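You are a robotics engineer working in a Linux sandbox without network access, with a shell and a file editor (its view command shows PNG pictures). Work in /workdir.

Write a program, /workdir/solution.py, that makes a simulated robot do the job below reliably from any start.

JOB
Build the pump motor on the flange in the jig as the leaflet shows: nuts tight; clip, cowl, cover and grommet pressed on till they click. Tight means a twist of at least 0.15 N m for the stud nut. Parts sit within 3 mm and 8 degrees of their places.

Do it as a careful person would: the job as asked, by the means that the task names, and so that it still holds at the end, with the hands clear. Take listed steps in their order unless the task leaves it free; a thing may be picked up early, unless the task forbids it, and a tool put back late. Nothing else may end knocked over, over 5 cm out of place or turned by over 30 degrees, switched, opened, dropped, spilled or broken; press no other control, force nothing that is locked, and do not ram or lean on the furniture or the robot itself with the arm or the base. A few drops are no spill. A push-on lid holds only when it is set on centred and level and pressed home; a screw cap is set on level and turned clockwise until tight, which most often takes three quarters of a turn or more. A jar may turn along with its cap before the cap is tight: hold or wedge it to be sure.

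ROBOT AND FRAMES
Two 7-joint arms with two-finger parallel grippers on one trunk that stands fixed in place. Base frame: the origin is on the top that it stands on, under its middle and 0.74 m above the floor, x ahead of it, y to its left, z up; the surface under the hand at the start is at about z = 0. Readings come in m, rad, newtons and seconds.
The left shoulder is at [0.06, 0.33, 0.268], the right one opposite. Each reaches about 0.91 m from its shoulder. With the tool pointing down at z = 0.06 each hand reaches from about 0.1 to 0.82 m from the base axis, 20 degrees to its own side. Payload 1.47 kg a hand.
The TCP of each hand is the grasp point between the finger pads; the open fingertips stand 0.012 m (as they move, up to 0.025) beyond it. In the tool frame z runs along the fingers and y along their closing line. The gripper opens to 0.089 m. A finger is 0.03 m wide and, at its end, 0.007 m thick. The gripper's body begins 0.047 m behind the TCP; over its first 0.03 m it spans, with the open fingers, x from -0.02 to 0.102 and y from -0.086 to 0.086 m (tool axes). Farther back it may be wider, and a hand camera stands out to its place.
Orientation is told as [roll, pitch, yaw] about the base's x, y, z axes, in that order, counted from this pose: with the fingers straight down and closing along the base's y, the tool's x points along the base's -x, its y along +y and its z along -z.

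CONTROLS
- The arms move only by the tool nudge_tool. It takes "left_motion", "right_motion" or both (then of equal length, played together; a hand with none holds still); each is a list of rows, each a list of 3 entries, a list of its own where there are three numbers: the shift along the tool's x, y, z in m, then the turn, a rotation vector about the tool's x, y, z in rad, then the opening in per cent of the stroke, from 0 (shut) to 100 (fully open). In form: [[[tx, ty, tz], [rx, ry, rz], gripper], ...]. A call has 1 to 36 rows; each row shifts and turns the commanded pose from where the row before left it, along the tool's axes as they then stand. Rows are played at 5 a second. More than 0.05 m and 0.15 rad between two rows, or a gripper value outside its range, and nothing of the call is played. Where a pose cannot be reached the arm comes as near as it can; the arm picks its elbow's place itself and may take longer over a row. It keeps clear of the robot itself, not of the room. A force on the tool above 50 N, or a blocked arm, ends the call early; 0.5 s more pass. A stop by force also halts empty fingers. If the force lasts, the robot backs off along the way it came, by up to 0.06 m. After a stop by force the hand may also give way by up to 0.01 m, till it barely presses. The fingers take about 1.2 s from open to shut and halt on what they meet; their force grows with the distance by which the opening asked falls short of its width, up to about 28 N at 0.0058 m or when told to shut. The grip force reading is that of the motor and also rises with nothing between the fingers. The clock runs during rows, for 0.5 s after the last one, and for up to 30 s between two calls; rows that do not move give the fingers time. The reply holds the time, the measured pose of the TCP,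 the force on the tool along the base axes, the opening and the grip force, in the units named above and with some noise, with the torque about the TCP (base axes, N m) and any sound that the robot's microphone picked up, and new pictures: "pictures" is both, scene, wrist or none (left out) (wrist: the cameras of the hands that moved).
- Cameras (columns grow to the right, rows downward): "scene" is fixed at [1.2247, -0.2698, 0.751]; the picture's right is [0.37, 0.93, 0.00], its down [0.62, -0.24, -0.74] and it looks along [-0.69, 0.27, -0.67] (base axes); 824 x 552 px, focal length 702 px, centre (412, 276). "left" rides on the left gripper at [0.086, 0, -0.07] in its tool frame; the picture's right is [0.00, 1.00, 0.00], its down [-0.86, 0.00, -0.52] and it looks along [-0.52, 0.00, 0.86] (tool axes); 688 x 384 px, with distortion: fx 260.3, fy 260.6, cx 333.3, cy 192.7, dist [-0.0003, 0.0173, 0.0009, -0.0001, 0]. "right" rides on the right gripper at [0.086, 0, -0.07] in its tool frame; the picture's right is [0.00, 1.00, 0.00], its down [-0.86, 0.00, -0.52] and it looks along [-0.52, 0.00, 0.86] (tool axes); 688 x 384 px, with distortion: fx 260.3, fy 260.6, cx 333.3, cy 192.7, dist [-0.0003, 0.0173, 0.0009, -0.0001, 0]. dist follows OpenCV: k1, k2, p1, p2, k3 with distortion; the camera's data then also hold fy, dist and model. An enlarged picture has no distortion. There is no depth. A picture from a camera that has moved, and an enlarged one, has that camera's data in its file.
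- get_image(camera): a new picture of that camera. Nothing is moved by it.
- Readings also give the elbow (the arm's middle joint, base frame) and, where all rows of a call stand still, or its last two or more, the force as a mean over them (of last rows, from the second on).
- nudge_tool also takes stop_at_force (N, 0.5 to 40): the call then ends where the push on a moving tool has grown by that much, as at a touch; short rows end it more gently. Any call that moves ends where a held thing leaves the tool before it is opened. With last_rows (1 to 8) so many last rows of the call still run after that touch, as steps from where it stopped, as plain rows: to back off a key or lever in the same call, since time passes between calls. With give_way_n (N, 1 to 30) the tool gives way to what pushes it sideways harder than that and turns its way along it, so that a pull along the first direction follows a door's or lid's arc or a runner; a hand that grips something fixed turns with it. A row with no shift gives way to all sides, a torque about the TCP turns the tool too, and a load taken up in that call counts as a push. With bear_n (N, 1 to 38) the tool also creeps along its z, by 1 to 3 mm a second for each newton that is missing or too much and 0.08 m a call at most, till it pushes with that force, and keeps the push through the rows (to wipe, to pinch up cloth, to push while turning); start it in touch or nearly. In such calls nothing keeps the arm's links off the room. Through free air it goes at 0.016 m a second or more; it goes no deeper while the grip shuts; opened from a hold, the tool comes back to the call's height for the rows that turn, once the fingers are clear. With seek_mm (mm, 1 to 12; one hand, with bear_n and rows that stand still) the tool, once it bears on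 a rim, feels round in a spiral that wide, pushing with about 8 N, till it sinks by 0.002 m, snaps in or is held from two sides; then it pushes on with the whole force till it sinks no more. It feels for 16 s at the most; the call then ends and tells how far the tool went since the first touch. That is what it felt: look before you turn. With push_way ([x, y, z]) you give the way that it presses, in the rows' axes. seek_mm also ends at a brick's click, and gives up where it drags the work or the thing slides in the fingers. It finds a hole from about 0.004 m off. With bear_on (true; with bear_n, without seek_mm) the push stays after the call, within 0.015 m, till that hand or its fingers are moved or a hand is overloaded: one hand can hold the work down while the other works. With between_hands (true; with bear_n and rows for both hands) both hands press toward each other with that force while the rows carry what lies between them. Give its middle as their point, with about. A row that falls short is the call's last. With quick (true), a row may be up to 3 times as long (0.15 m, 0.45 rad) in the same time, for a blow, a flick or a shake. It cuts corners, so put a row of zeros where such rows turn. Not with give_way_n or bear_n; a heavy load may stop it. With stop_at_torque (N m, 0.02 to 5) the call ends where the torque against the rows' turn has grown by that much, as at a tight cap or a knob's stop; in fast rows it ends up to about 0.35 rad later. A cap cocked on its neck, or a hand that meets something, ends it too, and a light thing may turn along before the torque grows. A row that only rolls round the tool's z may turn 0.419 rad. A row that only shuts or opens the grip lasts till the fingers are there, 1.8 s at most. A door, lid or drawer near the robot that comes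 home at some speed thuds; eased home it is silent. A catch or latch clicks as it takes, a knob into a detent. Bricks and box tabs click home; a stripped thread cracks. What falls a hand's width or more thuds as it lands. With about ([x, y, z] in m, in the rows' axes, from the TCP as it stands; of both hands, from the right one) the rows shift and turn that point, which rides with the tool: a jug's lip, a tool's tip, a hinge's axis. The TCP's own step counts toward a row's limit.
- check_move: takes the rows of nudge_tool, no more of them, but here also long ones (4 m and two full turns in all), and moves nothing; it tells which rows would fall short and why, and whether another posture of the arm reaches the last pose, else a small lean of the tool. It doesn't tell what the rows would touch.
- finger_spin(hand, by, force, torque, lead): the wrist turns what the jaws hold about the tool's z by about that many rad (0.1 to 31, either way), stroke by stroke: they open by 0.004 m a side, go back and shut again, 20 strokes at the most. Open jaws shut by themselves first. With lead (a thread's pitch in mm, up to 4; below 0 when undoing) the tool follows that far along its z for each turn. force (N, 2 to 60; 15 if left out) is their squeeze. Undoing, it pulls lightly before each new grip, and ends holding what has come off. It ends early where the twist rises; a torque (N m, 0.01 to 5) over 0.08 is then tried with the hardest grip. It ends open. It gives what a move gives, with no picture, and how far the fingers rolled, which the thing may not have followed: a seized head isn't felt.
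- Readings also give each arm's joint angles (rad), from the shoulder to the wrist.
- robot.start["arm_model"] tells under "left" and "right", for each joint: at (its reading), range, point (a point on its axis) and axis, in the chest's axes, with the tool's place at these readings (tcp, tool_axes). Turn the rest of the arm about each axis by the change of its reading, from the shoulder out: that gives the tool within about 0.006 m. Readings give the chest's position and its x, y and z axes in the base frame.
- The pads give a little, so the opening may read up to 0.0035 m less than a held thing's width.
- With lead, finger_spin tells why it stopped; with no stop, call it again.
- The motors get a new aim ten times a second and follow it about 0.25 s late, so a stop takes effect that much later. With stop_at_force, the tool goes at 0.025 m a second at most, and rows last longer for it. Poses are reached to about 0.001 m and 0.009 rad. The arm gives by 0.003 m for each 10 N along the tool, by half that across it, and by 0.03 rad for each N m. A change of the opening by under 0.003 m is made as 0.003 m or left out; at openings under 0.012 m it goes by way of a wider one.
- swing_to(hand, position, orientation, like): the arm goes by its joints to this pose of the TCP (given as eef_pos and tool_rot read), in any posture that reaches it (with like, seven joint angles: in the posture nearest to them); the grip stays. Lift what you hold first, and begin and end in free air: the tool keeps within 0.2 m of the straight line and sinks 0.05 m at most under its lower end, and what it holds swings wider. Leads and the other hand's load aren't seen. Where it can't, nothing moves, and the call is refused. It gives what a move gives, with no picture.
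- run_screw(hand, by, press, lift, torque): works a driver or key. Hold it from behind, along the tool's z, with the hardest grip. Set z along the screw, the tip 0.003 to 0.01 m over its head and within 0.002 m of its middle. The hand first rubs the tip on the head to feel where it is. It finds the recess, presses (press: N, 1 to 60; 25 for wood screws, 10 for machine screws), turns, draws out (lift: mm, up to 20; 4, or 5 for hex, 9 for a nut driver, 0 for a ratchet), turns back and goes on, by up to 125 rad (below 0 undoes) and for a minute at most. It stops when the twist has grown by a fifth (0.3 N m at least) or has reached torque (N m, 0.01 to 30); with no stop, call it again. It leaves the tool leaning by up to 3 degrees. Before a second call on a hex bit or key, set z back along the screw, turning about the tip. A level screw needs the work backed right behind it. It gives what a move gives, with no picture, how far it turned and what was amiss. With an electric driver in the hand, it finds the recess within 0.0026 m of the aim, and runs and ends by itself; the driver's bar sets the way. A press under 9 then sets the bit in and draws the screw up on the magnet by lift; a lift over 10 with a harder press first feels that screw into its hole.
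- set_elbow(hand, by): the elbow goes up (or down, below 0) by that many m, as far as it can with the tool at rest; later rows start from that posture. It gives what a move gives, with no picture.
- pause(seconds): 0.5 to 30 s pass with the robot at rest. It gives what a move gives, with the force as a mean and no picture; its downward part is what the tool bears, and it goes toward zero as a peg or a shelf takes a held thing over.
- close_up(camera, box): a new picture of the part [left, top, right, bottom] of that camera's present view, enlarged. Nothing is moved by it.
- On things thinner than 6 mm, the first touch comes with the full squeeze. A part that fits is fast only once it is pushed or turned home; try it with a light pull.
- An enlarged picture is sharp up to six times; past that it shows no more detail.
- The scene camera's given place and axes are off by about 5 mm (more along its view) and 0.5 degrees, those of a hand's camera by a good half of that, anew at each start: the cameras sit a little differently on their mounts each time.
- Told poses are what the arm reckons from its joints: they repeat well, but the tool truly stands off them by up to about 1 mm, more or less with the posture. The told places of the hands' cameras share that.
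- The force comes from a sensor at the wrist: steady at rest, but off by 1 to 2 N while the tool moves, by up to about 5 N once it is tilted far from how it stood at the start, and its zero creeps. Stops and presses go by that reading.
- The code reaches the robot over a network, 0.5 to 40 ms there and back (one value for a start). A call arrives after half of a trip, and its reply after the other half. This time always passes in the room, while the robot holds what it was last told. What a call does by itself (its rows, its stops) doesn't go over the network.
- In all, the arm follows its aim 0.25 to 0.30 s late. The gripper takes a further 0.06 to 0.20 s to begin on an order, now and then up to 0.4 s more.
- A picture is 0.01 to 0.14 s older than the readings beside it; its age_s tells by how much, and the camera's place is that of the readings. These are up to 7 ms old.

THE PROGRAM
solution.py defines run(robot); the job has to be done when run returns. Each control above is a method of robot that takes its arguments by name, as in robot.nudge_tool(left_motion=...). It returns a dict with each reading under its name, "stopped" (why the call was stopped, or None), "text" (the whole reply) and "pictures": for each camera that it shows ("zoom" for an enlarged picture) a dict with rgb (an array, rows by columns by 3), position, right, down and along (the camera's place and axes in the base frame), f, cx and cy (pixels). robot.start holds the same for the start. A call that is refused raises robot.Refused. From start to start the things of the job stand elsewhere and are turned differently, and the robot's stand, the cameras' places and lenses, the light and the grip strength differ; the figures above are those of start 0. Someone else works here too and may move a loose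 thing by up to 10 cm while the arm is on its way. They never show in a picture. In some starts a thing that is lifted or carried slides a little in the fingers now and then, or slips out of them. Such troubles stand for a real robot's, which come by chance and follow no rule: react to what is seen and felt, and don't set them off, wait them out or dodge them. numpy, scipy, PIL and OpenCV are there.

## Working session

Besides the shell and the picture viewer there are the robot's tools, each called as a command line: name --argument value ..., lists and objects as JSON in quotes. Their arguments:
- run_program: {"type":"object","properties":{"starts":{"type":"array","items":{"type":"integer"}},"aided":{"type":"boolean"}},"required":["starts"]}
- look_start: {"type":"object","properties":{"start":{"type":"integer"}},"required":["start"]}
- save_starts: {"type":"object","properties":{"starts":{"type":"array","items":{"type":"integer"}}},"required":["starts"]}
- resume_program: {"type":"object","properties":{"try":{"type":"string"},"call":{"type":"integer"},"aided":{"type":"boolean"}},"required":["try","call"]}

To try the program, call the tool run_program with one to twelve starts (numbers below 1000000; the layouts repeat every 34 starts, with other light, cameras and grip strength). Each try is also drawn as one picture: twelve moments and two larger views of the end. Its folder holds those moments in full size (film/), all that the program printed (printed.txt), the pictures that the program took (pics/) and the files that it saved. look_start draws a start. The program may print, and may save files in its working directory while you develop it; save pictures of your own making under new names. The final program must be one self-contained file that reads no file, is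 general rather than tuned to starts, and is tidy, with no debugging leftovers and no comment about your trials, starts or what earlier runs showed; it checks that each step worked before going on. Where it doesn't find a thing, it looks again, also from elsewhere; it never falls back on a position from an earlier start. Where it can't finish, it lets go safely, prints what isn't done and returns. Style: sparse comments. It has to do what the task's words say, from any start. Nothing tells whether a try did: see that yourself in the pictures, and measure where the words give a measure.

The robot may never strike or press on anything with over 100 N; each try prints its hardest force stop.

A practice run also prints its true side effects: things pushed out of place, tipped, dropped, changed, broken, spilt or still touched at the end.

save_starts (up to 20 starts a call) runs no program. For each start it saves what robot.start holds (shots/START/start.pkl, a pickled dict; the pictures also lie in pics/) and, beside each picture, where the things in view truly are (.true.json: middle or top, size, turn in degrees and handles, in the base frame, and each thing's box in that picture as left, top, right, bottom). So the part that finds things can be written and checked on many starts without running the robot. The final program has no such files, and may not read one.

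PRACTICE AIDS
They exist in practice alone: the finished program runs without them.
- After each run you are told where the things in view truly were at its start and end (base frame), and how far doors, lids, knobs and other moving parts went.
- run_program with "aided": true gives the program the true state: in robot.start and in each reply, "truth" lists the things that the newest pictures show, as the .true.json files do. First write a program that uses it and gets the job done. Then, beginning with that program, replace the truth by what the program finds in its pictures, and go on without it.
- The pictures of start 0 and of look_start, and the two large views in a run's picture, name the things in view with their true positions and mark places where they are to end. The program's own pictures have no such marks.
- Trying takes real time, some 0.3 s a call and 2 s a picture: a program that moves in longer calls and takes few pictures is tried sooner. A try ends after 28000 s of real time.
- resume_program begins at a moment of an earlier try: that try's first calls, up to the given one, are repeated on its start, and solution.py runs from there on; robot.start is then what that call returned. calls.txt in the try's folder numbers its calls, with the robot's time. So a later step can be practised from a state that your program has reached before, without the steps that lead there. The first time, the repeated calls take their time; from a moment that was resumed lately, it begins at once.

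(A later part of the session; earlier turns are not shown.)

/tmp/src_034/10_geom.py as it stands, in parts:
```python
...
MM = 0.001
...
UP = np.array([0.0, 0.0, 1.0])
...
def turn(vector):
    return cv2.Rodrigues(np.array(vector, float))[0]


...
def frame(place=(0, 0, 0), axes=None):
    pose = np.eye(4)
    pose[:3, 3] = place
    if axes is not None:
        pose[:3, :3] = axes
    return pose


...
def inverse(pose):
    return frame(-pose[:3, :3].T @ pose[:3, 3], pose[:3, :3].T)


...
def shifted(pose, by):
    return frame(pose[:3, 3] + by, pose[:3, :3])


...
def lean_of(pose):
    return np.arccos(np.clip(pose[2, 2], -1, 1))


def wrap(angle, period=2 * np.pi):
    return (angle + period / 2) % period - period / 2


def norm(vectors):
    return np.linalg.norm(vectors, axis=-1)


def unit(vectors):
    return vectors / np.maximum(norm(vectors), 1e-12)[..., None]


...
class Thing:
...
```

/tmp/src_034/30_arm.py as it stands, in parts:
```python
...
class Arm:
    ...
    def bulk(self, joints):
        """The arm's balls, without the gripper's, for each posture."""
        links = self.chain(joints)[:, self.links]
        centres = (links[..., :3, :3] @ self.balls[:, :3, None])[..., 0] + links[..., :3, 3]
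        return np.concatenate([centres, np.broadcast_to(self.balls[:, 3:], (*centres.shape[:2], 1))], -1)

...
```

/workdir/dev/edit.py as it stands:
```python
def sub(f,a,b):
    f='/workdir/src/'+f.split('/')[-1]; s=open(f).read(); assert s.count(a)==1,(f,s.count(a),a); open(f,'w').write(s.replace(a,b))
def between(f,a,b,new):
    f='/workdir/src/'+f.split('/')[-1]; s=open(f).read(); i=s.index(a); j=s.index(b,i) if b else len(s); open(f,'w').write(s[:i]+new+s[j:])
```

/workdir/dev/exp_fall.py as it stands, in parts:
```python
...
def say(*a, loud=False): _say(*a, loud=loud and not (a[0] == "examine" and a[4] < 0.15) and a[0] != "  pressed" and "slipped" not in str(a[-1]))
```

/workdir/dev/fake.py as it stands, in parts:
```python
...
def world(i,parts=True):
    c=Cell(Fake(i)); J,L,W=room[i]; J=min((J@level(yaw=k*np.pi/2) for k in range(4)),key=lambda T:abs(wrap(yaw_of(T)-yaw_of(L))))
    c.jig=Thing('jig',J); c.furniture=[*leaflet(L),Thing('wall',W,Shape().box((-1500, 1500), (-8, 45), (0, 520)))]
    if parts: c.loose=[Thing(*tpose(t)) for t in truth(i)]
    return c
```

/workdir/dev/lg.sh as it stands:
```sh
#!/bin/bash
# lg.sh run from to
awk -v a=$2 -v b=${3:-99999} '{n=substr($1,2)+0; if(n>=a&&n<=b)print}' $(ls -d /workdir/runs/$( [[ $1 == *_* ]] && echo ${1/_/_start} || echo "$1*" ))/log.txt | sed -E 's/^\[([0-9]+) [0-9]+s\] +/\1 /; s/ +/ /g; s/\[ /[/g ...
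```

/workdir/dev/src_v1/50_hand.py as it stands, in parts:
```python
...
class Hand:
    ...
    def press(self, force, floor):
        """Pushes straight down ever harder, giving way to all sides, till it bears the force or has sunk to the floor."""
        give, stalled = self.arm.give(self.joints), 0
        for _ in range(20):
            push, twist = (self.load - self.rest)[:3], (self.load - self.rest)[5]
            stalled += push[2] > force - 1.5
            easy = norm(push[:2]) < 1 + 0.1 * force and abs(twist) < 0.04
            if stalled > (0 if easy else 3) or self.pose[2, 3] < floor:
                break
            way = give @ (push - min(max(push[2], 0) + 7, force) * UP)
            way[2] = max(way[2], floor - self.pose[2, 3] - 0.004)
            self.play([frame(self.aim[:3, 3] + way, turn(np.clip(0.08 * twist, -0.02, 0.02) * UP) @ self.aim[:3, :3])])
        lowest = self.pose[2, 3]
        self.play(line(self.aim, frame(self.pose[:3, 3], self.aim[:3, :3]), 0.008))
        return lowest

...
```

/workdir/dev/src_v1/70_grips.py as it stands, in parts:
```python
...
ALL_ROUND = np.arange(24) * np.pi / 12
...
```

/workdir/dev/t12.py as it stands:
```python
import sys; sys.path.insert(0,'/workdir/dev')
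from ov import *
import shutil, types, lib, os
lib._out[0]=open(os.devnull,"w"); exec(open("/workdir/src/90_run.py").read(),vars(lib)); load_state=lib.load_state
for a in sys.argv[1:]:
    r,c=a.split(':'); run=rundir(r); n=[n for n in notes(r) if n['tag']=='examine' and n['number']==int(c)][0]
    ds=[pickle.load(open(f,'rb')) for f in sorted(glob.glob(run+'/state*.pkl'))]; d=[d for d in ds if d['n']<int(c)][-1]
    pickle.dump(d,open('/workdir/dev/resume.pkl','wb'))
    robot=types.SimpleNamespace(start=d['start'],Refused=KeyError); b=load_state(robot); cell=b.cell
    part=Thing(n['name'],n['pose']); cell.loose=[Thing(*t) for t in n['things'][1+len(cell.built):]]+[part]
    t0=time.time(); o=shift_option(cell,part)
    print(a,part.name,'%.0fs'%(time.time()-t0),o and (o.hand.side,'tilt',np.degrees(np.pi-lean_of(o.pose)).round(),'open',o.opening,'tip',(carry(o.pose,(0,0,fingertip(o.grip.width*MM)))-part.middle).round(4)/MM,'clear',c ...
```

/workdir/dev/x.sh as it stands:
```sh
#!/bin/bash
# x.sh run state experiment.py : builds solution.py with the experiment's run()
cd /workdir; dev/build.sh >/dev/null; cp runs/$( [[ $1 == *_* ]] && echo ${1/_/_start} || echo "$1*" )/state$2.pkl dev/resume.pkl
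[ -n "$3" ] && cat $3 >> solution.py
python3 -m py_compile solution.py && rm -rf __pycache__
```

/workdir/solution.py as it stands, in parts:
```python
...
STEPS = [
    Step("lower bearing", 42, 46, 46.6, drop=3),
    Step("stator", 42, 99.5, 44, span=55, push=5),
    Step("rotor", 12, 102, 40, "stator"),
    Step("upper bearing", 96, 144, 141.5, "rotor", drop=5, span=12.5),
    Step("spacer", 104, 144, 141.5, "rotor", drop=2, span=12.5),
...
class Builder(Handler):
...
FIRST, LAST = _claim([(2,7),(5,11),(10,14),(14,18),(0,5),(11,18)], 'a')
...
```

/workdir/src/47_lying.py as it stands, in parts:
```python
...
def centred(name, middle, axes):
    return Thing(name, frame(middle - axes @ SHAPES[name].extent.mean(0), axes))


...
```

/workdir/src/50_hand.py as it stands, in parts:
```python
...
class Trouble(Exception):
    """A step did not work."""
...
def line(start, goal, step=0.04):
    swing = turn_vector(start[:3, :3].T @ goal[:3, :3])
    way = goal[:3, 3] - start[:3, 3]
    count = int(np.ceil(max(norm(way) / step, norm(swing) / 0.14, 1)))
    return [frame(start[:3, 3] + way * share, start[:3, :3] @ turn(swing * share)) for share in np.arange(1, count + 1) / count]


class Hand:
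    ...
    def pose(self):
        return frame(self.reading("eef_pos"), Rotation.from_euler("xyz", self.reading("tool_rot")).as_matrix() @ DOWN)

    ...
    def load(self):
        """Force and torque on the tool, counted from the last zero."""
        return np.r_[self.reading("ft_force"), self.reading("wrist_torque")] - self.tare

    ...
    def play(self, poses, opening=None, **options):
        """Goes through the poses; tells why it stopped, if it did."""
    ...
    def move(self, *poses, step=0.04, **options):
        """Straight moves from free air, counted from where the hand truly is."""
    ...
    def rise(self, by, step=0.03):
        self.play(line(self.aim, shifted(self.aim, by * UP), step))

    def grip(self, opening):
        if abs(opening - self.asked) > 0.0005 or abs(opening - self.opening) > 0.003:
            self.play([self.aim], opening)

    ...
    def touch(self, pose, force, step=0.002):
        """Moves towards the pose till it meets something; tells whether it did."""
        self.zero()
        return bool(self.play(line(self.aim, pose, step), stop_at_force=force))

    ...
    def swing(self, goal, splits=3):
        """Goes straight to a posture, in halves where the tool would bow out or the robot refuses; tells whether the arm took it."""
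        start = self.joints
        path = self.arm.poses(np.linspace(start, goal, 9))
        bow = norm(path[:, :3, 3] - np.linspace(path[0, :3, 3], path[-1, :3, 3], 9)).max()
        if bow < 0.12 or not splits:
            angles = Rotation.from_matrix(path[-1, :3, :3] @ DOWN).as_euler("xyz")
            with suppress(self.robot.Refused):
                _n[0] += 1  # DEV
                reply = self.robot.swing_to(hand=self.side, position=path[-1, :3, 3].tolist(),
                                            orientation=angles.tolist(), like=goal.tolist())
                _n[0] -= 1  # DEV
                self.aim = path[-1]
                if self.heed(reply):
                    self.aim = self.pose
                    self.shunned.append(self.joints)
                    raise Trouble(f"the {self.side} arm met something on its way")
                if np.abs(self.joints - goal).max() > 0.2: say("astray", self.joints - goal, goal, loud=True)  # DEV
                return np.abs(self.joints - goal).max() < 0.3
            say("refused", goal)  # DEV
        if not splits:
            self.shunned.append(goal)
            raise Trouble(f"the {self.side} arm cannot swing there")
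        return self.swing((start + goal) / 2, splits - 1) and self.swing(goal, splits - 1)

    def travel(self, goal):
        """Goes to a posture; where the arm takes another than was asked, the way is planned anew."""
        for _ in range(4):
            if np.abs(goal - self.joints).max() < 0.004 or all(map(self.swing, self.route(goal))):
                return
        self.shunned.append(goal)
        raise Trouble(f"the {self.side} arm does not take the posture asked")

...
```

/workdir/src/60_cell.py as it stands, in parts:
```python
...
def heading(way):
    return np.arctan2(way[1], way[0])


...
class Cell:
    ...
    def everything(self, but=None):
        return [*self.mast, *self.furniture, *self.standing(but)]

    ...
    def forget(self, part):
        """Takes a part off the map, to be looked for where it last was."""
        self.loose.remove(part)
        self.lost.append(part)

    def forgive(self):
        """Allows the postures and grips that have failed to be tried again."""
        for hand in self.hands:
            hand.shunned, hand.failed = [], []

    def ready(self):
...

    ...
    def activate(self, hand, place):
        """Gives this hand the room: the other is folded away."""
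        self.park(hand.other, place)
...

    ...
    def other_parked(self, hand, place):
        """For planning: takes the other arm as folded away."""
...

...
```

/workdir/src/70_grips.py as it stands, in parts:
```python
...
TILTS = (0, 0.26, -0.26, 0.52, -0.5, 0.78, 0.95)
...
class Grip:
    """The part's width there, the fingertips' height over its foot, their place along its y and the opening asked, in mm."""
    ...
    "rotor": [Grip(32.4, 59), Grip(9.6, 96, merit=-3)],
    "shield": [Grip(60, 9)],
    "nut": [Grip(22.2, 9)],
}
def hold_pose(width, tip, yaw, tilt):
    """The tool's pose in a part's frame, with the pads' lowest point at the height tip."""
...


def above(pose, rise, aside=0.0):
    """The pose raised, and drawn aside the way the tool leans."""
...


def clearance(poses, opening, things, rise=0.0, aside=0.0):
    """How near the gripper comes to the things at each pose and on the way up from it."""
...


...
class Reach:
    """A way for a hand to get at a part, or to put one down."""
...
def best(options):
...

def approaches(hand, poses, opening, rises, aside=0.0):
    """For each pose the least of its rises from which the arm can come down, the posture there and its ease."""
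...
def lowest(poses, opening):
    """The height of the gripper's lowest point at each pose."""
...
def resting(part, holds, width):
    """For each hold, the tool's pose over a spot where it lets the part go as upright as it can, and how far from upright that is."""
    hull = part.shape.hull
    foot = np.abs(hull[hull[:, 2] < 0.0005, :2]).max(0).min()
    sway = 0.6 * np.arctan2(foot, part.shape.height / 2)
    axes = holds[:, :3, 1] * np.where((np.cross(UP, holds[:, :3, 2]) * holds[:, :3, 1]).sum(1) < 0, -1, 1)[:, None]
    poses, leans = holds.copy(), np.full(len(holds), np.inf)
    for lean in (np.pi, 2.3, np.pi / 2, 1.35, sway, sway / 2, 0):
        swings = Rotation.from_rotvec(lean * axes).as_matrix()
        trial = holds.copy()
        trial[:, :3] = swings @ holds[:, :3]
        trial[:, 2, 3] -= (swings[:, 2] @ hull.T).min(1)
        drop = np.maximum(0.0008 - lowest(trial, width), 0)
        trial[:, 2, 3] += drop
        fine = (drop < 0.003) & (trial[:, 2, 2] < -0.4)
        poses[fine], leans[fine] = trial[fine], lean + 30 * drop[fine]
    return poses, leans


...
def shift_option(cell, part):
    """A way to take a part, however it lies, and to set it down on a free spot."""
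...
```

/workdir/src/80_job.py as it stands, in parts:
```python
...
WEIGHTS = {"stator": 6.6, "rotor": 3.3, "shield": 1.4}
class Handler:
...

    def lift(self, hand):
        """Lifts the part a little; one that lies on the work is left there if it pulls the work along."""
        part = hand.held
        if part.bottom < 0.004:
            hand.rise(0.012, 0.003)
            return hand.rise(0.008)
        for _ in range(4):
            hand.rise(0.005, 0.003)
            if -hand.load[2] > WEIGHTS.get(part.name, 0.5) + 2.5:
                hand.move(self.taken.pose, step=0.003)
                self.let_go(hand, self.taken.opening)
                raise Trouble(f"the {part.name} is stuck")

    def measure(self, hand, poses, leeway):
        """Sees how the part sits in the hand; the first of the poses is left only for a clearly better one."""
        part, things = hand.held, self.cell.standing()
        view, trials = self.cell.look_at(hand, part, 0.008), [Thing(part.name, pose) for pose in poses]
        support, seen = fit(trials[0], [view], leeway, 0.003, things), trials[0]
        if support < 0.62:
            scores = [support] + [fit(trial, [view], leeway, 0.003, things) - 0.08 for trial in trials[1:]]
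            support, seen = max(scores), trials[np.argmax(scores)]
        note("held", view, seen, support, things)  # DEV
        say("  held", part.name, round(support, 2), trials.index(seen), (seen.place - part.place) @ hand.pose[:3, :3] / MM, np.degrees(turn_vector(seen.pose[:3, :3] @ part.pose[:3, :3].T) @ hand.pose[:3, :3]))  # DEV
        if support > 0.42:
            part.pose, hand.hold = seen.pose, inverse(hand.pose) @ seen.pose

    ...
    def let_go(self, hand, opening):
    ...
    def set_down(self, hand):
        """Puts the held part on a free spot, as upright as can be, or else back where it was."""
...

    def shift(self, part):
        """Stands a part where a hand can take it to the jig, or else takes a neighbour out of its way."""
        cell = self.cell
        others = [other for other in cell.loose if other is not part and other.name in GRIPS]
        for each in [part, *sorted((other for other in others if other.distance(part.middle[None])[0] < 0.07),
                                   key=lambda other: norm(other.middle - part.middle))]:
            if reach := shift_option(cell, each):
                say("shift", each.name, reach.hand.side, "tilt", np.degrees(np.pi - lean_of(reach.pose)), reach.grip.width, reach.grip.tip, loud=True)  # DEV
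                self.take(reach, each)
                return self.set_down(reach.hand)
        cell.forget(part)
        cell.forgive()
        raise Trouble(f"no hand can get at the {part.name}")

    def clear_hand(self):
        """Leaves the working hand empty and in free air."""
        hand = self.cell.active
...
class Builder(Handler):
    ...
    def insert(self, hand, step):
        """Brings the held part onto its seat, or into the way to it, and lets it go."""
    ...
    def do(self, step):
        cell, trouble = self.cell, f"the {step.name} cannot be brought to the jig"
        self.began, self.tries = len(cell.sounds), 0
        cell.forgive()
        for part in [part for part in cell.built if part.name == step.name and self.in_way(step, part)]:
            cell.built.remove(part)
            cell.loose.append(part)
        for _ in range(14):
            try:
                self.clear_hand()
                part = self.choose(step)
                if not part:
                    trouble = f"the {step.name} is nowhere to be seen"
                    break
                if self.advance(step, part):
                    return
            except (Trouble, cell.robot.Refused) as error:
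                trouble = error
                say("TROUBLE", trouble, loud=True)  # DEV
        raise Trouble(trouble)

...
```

```bash
cd /workdir; W=135 dev/lg.sh 039_41 311 336 | sed -E 's/ T \[[^]]*\]//; s/ a \[[^]]*\]//' | grep -v hunt | head -28; W=135 dev/lg.sh 039_41 359 372 | sed -E 's/ T \[[^]]*\]//; s/ a \[[^]]*\]//'
```

```text
311 r t 449.6 p [268.6 8.6 92.8] err [0.15 -0.71 -0.06] F [-0.1 -1.6 -3.1] w 33.3/28N
311 set down rotor [256.3 14.23 68.39] lean 0.0 
312 r t 453.2 p [256.6 14.4 184.6] err [0.3 0.18 0.22] F [-0.2 -0.1 -3.5] w 33.3/28N
313 r t 454.1 p [256.9 14. 133.9] err [0.6 -0.23 -0.49] F [-0.1 -0.5 -3.6] w 33.3/28N
314 r t 455.3 p [255.7 13.9 90.6] err [-0.6 -0.33 0.21] F [-0.4 -0.3 -3.2] w 33.3/28N
315 r t 457.5 p [255.7 14.4 69.] err [-0.6 0.17 0.61] F [-0.2 -0.2 -3.4] w 33.3/28N
316 r t 458.6 p [255.8 14.4 69.] err [-0.5 0.17 0.61] F [-0.3 0. -0.3] w 38.1/0N
317 r t 459.6 p [255.7 14.4 68.9] err [-0.6 0.17 0.51] F [-0.3 -0.2 -0.2] w 44.0/0N
318 r t 462.0 p [255.2 13.4 165.7] err [-1.1 -0.83 0.9] F [-0.4 0. -0.1] w 44.0/0N
319 r t 462.8 p [255. 13.8 174.5] err [-1.3 -0.43 0.63] F [-0.3 -0.1 -0.1] w 44.0/0N
319 take rotor right tilt 0.0 9.6 14.75 0.05
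320 r t 464.5 p [255.1 13.8 174.2] err [-1.2 -0.43 0.33] F [-0.4 -0.2 -0.1] w 22.1/0N
321 r t 466.7 p [249.8 25.2 287.3] err [0.32 0.45 0.4] F [-0.1 -0.7 -0.1] w 22.1/0N
322 r t 467.8 p [249.2 24.8 176.3] err [-0.28 0.05 -0.61] F [-0.1 -0.7 0.4] w 22.1/0N
323 confirm rotor 0.57 [249.77 25.75 0.06] moved [0.29 0.99 0.06] -0.0
324 r t 468.8 p [250.1 26. 165.8] err [0.33 0.25 0.81] F [-0.5 -0.6 0.5] w 22.1/0N
325 confirm rotor 0.55 [249.86 25.49 0.11] moved [0.09 -0.26 0.05] -0.0
326 r t 469.7 p [249.4 25.1 164.7] err [-0.46 -0.39 -0.34] F [-0.2 -0.7 0.2] w 22.1/0N
327 r t 471.7 p [249.8 25.8 128.7] err [-0.06 0.31 -0.21] F [-0.2 -0.6 0.] w 22.1/0N
328 r t 473.1 p [249.8 25.8 128.7] err [-0.06 0.31 -0.21] F [-0.1 -0.5 0.4] w 9.6/28N
329 held rotor 0.69 0 [-0.06 0.22 -0.02] [-0. 0. -0.]
330 r t 474.7 p [250.3 25.6 140.8] err [0.44 0.11 -0.11] F [-0.2 -1. -3.] w 9.6/28N
331 r t 475.4 p [249.8 25. 149.2] err [-0.06 -0.49 0.29] F [-0.1 -0.5 -2.9] w 9.6/27N
332 held rotor 0.77 0 [-0.59 0.27 -0.51] [0.01 -0.51 -0.]
332 slide 0.87 swing 0.51
333 r t 476.7 p [250.2 25.4 191.7] err [0.34 -0.09 -0.11] F [0. -0.6 -3.] w 9.6/28N
333 insert rotor camera 150.11 merit 6.42
334 r t 479.0 p [363.3 36.8 192.8] err [1.15 0.1 1.1] F [-0.1 -0.5 0.2] w 0.0/23N stopped (right hand
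359 r t 526.0 p [408. 24.8 107.6] err [-0.5 -1.14 0.32] F [0. -0.4 -2.7] w 33.3/28N
359 set down rotor [249.68 35.96 61.] lean 0.0 
360 r t 527.1 p [408.3 24.8 158.5] err [-0.11 -0.53 0.1] F [0.1 -0.2 -2.7] w 33.3/27N
361 r t 530.4 p [250. 35.7 176.6] err [0.33 -0.24 -0.4] F [0. -1. -2.8] w 33.3/28N
362 r t 531.3 p [249.6 36. 126.4] err [-0.08 0.04 -0.6] F [0.3 -1. -2.8] w 33.3/28N
363 r t 532.5 p [250. 36.3 83.3] err [0.32 0.34 0.3] F [0.1 -0.8 -2.1] w 33.3/28N
364 r t 534.6 p [249.8 36.3 61.6] err [0.12 0.34 0.6] F [0.5 -0.9 -0.4] w 33.3/28N
365 r t 535.8 p [249.7 36.3 61.5] err [0.02 0.34 0.5] F [-0.2 -1.1 0.9] w 37.6/1N
366 r t 536.8 p [249.7 36.3 61.4] err [0.02 0.34 0.4] F [-0.3 -1.1 0.7] w 44.8/0N
367 r t 539.8 p [249.1 36.5 200.7] err [-0.58 0.54 1.47] F [0.1 -1.1 0.6] w 44.8/0N
368 r t 540.5 p [249.2 36.3 208.3] err [-0.48 0.34 0.96] F [0.4 -1. 0.6] w 44.8/0N
368 take rotor right tilt 0.0 9.6 14.82 0.05
369 r t 542.5 p [249.2 36.4 208.2] err [-0.48 0.44 0.86] F [0.4 -0.9 0.7] w 21.6/0N
370 r t 544.6 p [250.2 25.7 226.4] err [-0. 0.16 -0.48] F [-0.1 -0.2 0.2] w 21.6/0N
371 r t 545.5 p [250.2 25.7 176.7] err [-0. 0.16 -0.21] F [-0.3 -0.4 0.4] w 21.6/0N
372 confirm rotor 0.0 [260.87 20.55 -0.01] moved [10.66 -5. -0.01] -0.0
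372 TROUBLE the rotor is not where it was
```

```bash
cd /workdir; python3 - <<'E'
import sys; sys.path.insert(0,'dev')
from edit import *
sub('50_hand.py','''.max() > 0.2: say("astray"''','''.max() > 0.4: say("astray"''')
sub('50_hand.py','''return np.abs(self.joints - goal).max() < 0.3''','''return norm(self.arm.bulk(self.joints) - self.arm.bulk(goal)).max() < 0.045''')
sub('70_grips.py','''    "shield": [Grip(60, 9)],
    "nut": [Grip(22.2, 9)],''','''    "shield": [Grip(60, 9)],
    "nut": [Grip(22.2, 9), Grip(22.2, 7, merit=-1)],''')
sub('70_grips.py','''fine = (drop < 0.003) &''','''fine = (drop < (0.003 if lean < 1 else 0.007)) &''')
sub('80_job.py','for _ in range(14):','for _ in range(20):')
between('80_job.py','    def lift(','    def measure(','''    def lift(self, hand):
        """Lifts the part a little. One that pulls the work along is set straight for a second try, and then left there."""
        part = hand.held
        if part.bottom < 0.004:
            hand.rise(0.012, 0.003)
            return hand.rise(0.008)
        axis = part.pose[:3, 2] * np.sign(part.pose[2, 2])
        straight = centred(part.name, part.middle, turn(np.cross(axis, UP)) @ part.pose[:3, :3]).pose @ inverse(hand.hold)
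        for start in [hand.pose, straight][:1 + (axis[2] > 0.85)]:
            hand.play(line(hand.aim, start, 0.003), stop_at_force=12)
            for _ in range(4):
                hand.rise(0.005, 0.003)
                if -hand.load[2] > WEIGHTS.get(part.name, 0.5) + 2.5:
                    hand.move(start, step=0.003)
                    break
            else:
                return None
        self.let_go(hand, self.taken.opening)
        self.cell.forget(part)
        raise Trouble(f"the {part.name} is stuck")

''')
sub('80_job.py','''                return self.set_down(reach.hand)
        cell.forget(part)
        cell.forgive()
''','''                return self.set_down(reach.hand)
        reach = rake_option(cell, part)
        cell.forget(part)
        cell.forgive()
        if reach:
            self.rake(reach, part)
''')
sub('80_job.py','''    def shift(self, part):''','''    def rake(self, reach, part):
        """Draws a part away from the work with the shut fingertips."""
        hand = reach.hand
        say("rake", part.name, hand.side, "tilt", np.degrees(np.pi - lean_of(reach.pose)), reach.merit, reach.aside, loud=True)  # DEV
        self.cell.activate(hand, part.place)
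        hand.grip(0)
        hand.travel(reach.joints)
        hand.move(above(reach.pose, 0.02), step=0.015)
        if hand.touch(above(reach.pose, -0.005), 3):
            hand.play(line(hand.aim, shifted(hand.aim, 0.014 * outward(self.cell, part)), 0.002), stop_at_force=10)
        hand.rise(0.02)
        hand.move(above(reach.pose, reach.rise, reach.aside), step=0.015)

    def shift(self, part):''')
sub('80_job.py','''"""Stands a part where a hand can take it to the jig, or else takes a neighbour out of its way."""''','''"""Stands a part where a hand can take it to the jig, or else takes a neighbour out of its way, or else rakes it free."""''')
open('src/70_grips.py','a').write('''

def outward(cell, part):
    return unit((part.middle - cell.jig.place) * (1, 1, 0))


def rake_option(cell, part):
    """A way to set the shut fingertips on a part that no grip reaches."""
    others, options = cell.everything(part), []
    spots = [part.middle * (1, 1, 0) + share * part.shape.radius * outward(cell, part) for share in (0, 0.5)]
    poses = np.array([shifted(hold_pose(0, part.top, yaw, tilt), spot) for spot in spots for yaw in ALL_ROUND for tilt in TILTS])
    for hand, aside in [(hand, aside) for hand in cell.ready() for aside in (0, 0.12)]:
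        with cell.other_parked(hand, part.place):
            rises, joints, ease = approaches(hand, poses, 0, (0.08, 0.13, 0.18), aside)
        for i in np.nonzero(np.isfinite(rises))[0]:
            free = clearance(poses[[i]], 0, others, rises[i], aside)[0]
            if free > 0.001:
                merit = min(free, 0.004) / 0.002 + ease[i] + cell.chance.random() - 2 * i // len(poses)
                options.append(Reach(hand, None, None, 0, poses[i], rises[i], joints[i], merit, aside))
    return best(options)
''')
E
dev/build.sh; cat >> dev/t12.py <<'E'
    if not o:
        t0=time.time(); o=rake_option(cell,part); print('rake %.0fs'%(time.time()-t0),o and (o.hand.side,np.degrees(np.pi-lean_of(o.pose)).round(),o.merit,o.aside,o.rise,clearance([o.pose],0,cell.everything(part),o.rise,o.aside)/MM,lowest([o.pose],0)/MM,part.top/MM))
E
cat > dev/t13.py <<'E'
from fake import *
c=world(0,False)
for h in c.hands: h.calibrated=True
c.active=c.hands[1]
for name in sys.argv[1:]:
    res=[]
    for lean in (np.pi,np.pi/2):
        p=centred(name,np.array([.5,-.2,0]),turn((0,0,1))@turn((0,lean,0))@turn((0,0,-1.57*(name in('stator',))))); p.pose[2,3]-=p.bottom; c.loose=[p]
        o=shift_option(c,p)
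        if not o: res.append('none'); continue
        r,l=resting(p,o.hold[None],o.grip.width*MM); q=Thing(name,r[0]@inverse(o.hold))
        res.append('%d->%d drop %.1f tilt %d tip %.0f'%(np.degrees(lean),np.degrees(lean_of(q.pose)),q.bottom/MM,np.degrees(np.pi-lean_of(o.pose)),o.grip.tip))
    print(name,res,flush=True)
E
cd dev; python3 t12.py 039_36:506 & python3 t13.py nut shield fan clip grommet capacitor connector stator; wait
```

```text
2496 solution.py
nut ['180->90 drop 4.9 tilt 52 tip 7', '90->13 drop 0.3 tilt 37 tip 9']
shield ['180->77 drop -0.0 tilt 37 tip 9', '90->0 drop 0.0 tilt 46 tip 9']
fan ['180->77 drop -0.0 tilt 37 tip 6', '90->0 drop 1.9 tilt 29 tip 6']
clip ['180->89 drop 7.0 tilt 52 tip 6', '90->16 drop 2.1 tilt 14 tip 6']
grommet ['180->90 drop 7.0 tilt 52 tip 8', '90->8 drop 2.7 tilt 14 tip 8']
capacitor ['180->77 drop 4.8 tilt 37 tip 19', '90->0 drop -0.0 tilt 45 tip 19']
connector ['180->77 drop -0.0 tilt 37 tip 19', '90->0 drop -0.0 tilt 52 tip 19']
stator ['180->90 drop 0.0 tilt 29 tip 30', '90->0 drop -0.0 tilt 45 tip 48']
039_36:506 seal 37s None
rake 7s None
```

```bash
cd /workdir; python3 - <<'E'
import sys; sys.path.insert(0,'dev')
from edit import *
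sub('70_grips.py','''        fine = (drop < (0.003 if lean < 1 else 0.007)) & (trial[:, 2, 2] < -0.4)
        poses[fine], leans[fine] = trial[fine], lean + 30 * drop[fine]''','''        cost = lean + 30 * drop + 100 * np.maximum(drop - 0.003, 0)
        fine = (drop < (0.003 if lean < 1 else 0.007)) & (trial[:, 2, 2] < -0.4) & (cost < leans)
        poses[fine], leans[fine] = trial[fine], cost[fine]''')
E
cd dev; cat > /tmp/dbg.py <<'E'
import sys; sys.path.insert(0,'/workdir/dev')
src=open('/workdir/dev/t12.py').read().split('    t0=time.time(); o=shift')[0]; sys.argv=['','039_36:506']; exec(src)
others=cell.everything(part); out=outward(cell,part); side=np.cross(UP,out); res=[]
for sh in (0,.005,.008):
  for sd in (-.005,0,.005):
    for yaw in ALL_ROUND:
      for tilt in TILTS:
        p=shifted(hold_pose(0,part.top,yaw,tilt),part.middle*(1,1,0)+sh*out+sd*side)
        res.append((clearance([p],0,others)[0]/MM,sh,sd,round(np.degrees(wrap(yaw-heading(out)))),tilt,p))
res.sort(key=first,reverse=True)
for r in res[:10]:
    p=r[-1]; print(np.round(r[:-1],3),[round(clearance([p],0,others,.08,a)[0]/MM,1) for a in (0,.06,.12)],'axis',round(clearance([p@frame((0,0,-b)) for b in np.arange(0,.12,.01)],0,others).min()/MM,1),[approaches(h,[p],0,(.08,.13,.18),.12)[0] for h in cell.hands])
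E
python3 /tmp/dbg.py
```

```text
[  3.196   0.008   0.005 136.      0.95 ] [np.float64(2.1), np.float64(2.1), np.float64(2.5)] axis 3.2 [array([0.08]), array([nan])]
[   1.734    0.008    0.005 -134.       0.95 ] [np.float64(0.5), np.float64(1.7), np.float64(1.7)] axis 1.7 [array([0.08]), array([0.08])]
[   1.705    0.008    0.005 -179.       0.95 ] [np.float64(1.7), np.float64(1.7), np.float64(1.7)] axis 1.7 [array([0.13]), array([nan])]
[  1.665   0.008   0.    136.      0.95 ] [np.float64(-0.7), np.float64(-0.2), np.float64(1.7)] axis 1.6 [array([0.08]), array([nan])]
[   1.586    0.008    0.    -179.       0.95 ] [np.float64(-0.1), np.float64(1.6), np.float64(1.6)] axis 1.6 [array([0.13]), array([nan])]
[  1.409   0.008   0.005 121.      0.95 ] [np.float64(-4.7), np.float64(-4.7), np.float64(-3.7)] axis 1.1 [array([0.08]), array([nan])]
[  1.377   0.008   0.005 151.      0.95 ] [np.float64(1.4), np.float64(1.4), np.float64(1.4)] axis 1.4 [array([0.08]), array([nan])]
[  1.253   0.005   0.005 136.      0.95 ] [np.float64(-0.9), np.float64(-0.9), np.float64(-0.3)] axis 1.3 [array([0.08]), array([nan])]
[   1.229    0.008    0.005 -164.       0.95 ] [np.float64(1.2), np.float64(1.2), np.float64(1.2)] axis 1.2 [array([0.08]), array([0.08])]
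[  1.16    0.008   0.    136.      0.78 ] [np.float64(-2.7), np.float64(-2.7), np.float64(-2.7)] axis 1.2 [array([0.08]), array([nan])]
```

```bash
cd /workdir; python3 - <<'E'
import sys; sys.path.insert(0,'dev')
from edit import *
sub('70_grips.py','''    spots = [part.middle * (1, 1, 0) + share * part.shape.radius * outward(cell, part) for share in (0, 0.5)]
''','''    spots = [part.middle * (1, 1, 0) + share * part.shape.radius * turn(a * UP) @ outward(cell, part)
             for share, a in ((0, 0), (0.7, 0), (0.75, 0.6), (0.75, -0.6))]
''')
sub('70_grips.py','''cell.chance.random() - 2 * i // len(poses)''','''cell.chance.random() - i / len(poses)''')
E
cat > dev/exp_lost.py <<'E'
_build = Builder.build
def build(self):
    del STEPS[LAST:]
    step = STEPS[len(self.done)]; cell = self.cell
    for h in cell.hands: h.aim, h.asked = h.pose, h.opening
    cell.active = min(cell.hands, key=lambda h: h.pose[2, 3])
    part = [p for p in cell.loose if p.name == step.name][0]
    part.pose = frame(np.array(WHERE) * MM); cell.forget(part)
    _build(self)
Builder.build = build
E
dev/x.sh 039_36 10; (echo "LAST, WHERE = 11, (379,-113,42)"; cat dev/exp_lost.py) >> solution.py; python3 -m py_compile solution.py; cp dev/resume.pkl /tmp/r.pkl; cd dev; python3 t12.py 039_36:506; cp /tmp/r.pkl resume.pkl; sed -n '504,507p' ../runs/039_start36/calls.txt
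```

```text
039_36:506 seal 37s None
rake 14s ('left', np.float64(54.0), np.float64(1.022000558933395), 0.12, np.float64(0.08), array([1.0045]), array([50.7017]), np.float64(50.350462397691004))
504 1006.9 s swing_to
505 1007.9 s swing_to
506 1008.0 s close_up
507 1039.1 s nudge_tool
```

resume_program --try "039_start36" --call 505 --aided true

```text
start 36: the program crashed; ended at 1008 s after 0 calls; force stops 0; side effects: none; picture: runs/040_start36/film.png
truly, at the start (base frame, m): motor bearing middle [0.402, 0.093, 0.004], turned 90.0 degrees; motor stator middle [0.539, -0.085, 0.03], turned -94.0 degrees; motor rotor middle [0.208, -0.041, 0.066], turned 169.0 degrees; motor bearing middle [0.456, -0.043, 0.004], turned -76.0 degrees; bearing spacer middle [0.27, -0.146, 0.004], turned 95.0 degrees; rear shield middle [0.49, -0.309, 0.01], turned 162.0 degrees; dust seal middle [0.382, -0.057, 0.004], turned -114.0 degrees; motor fan middle [0.152, -0.154, 0.006], turned -88.0 degrees; motor capacitor middle [0.518, 0.073, 0.019], turned -15.0 degrees; connector block middle [0.499, 0.248, 0.018], turned -144.0 degrees; stud nut middle [0.302, 0.165, 0.007], turned -118.0 degrees; stud nut middle [0.235, -0.102, 0.007], turned 10.0 degrees; stud nut middle [0.316, -0.27, 0.007], turned 138.0 degrees; fan clip middle [0.215, -0.202, 0.006], turned 82.0 degrees; motor cowl middle [0.577, -0.441, 0.023], turned -136.0 degrees; box cover middle [0.378, -0.325, 0.013], turned -107.0 degrees
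truly, at the end (base frame, m): motor bearing middle [0.4, -0.15, 0.1], turned 32.0 degrees; motor stator middle [0.38, -0.15, 0.072], turned -90.0 degrees; motor rotor middle [0.4, -0.15, 0.078], turned 140.0 degrees; motor bearing middle [0.4, -0.15, 0.046], turned -121.0 degrees; bearing spacer middle [0.4, -0.15, 0.108], turned 81.0 degrees; rear shield middle [0.412, -0.15, 0.106], turned -90.0 degrees; dust seal middle [0.379, -0.113, 0.046], turned 3.0 degrees; motor fan middle [0.152, -0.154, 0.006], turned -88.0 degrees; motor capacitor middle [0.518, 0.073, 0.019], turned -15.0 degrees; connector block middle [0.499, 0.248, 0.018], turned -144.0 degrees; stud nut middle [0.446, -0.15, 0.115], turned -136.0 degrees; stud nut middle [0.4, -0.196, 0.115], turned -169.0 degrees; fan clip middle [0.215, -0.202, 0.006], turned 82.0 degrees; motor cowl middle [0.577, -0.441, 0.023], turned -136.0 degrees; box cover middle [0.378, -0.325, 0.013], turned -107.0 degrees; cable grommet middle [0.105, -0.204, 0.008], turned 178.0 degrees
Traceback (most recent call last):
  File "solution.py", line 2487, in run
    builder = Builder(Cell(robot))
                      ~~~~^^^^^^^
  File "solution.py", line 1380, in __init__
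    self.scene, self.chance = Mount(robot.start["pictures"]["scene"]), np.random.default_rng(0)
                                    ~~~~~~~~~~~~~~~~~~~~~~~^^^^^^^^^
KeyError: 'scene'
```

```bash
cd /workdir && ls && ls dev src && cat src/90_run.py && cat dev/exp_lost.py && cat dev/x.sh && cat dev/build.sh
```

```text
__pycache__
dev
pics
runs
shots
solution.py
src
start0
dev:
build.sh
col.py
common.py
d7.py
edit.py
exp_base.py
exp_box.py
exp_col.py
exp_drop.py
exp_fall.py
exp_head.py
exp_lost.py
exp_wall.py
f1.py
f2.py
f3.py
f4.py
f5.py
f6.py
fake.py
g1.py
g2.py
g3.py
g4.py
h1.py
h2.py
h3.py
lg.sh
lib.py
mon.sh
mont.py
ov.py
ov2.py
p1.json
p2.json
pic.py
resume.pkl
room.pkl
s1.py
s2.py
s3.py
s4.py
s5.py
s6.py
s7.py
s8.py
s9.py
shapefit.py
src_v1
src_v2
t1.py
t10.py
t11.py
t12.py
t13.py
t2.py
t3.py
t4.py
t5.py
t6.py
t7.py
t8.py
t9.py
x.sh

src:
05_dev.py
10_geom.py
20_shapes.py
30_arm.py
40_views.py
45_edges.py
47_lying.py
50_hand.py
60_cell.py
70_grips.py
80_job.py
90_run.py
def save_state(b):  # DEV
    cell = b.cell; index = len(b.done)  # DEV
    _pickle.dump(dict(index=index, n=_n[0], jig=cell.jig.pose, furniture=(cell.furniture[1].pose, cell.furniture[2].pose), loose=[(t.name, t.pose) for t in cell.loose], built=[(t.name, t.pose) for t in cell.built], scene=vars(cell.scene), hands=[(vars(h.mount), h.camera, h.asked, h.aim) for h in cell.hands], active=cell.active.side, start={k: v for k, v in cell.robot.start.items()}), open("state%02d.pkl" % index, "wb")); say("STATE", index, "call", _n[0], "t", cell.readings["time_s"])  # DEV
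def load_state(robot):  # DEV
    d = _pickle.load(open("/workdir/dev/resume.pkl", "rb")); now = robot.start; robot.start = d["start"]; cell = Cell(robot); cell.readings = now; _n[0] = 0  # DEV
    cell.jig = Thing("jig", d["jig"]); cell.furniture = [*leaflet(d["furniture"][0]), Thing("wall", d["furniture"][1], Shape().box((-1500, 1500), (-8, 45), (0, 520)))]  # DEV
    cell.loose, cell.built = ([Thing(*t) for t in d[k]] for k in ("loose", "built")); vars(cell.scene).update(d["scene"]); _n[0] = d["n"]  # DEV
    for h, (m, h.camera, h.asked, h.aim) in zip(cell.hands, d["hands"]): vars(h.mount).update(m); h.calibrated = True; cell.active = h if h.side == d["active"] else cell.active  # DEV
    b = Builder(cell); b.done = STEPS[:d["index"]]  # DEV
    return b  # DEV
def run(robot):
    builder = Builder(Cell(robot))
    if robot.start["time_s"] > 0: builder = load_state(robot); builder.cell.get_to_know = lambda: None  # DEV
    try:
        builder.cell.get_to_know()
        builder.build()
        print("The pump motor is built.")
    except (Trouble, robot.Refused) as trouble:
        left = [step.label for step in STEPS if step not in builder.done] or ["pressing the catches home again"]
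        print(f"Stopped: {trouble}. Not done: {', '.join(left)}.")
    if builder.cell.active:
        builder.leave()
    say("END", builder.cell.readings["time_s"], loud=True)  # DEV
_build = Builder.build
def build(self):
    del STEPS[LAST:]
    step = STEPS[len(self.done)]; cell = self.cell
    for h in cell.hands: h.aim, h.asked = h.pose, h.opening
    cell.active = min(cell.hands, key=lambda h: h.pose[2, 3])
    part = [p for p in cell.loose if p.name == step.name][0]
    part.pose = frame(np.array(WHERE) * MM); cell.forget(part)
    _build(self)
Builder.build = build
#!/bin/bash
# x.sh run state experiment.py : builds solution.py with the experiment's run()
cd /workdir; dev/build.sh >/dev/null; cp runs/$( [[ $1 == *_* ]] && echo ${1/_/_start} || echo "$1*" )/state$2.pkl dev/resume.pkl
[ -n "$3" ] && cat $3 >> solution.py
python3 -m py_compile solution.py && rm -rf __pycache__
#!/bin/bash
cd /workdir
python3 - "$1" <<'P'
import glob,sys
final=sys.argv[1]=='final'
parts=[open(f).read().strip('\n') for f in sorted(glob.glob('src/*.py'))]
if final: parts=['\n'.join(l for l in p.split('\n') if not l.endswith('# DEV')) for p in parts]
open('solution.py','w').write('\n\n\n'.join(p for p in parts if p.strip())+'\n')
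P
python3 -m py_compile solution.py && rm -rf __pycache__ && wc -l solution.py
```

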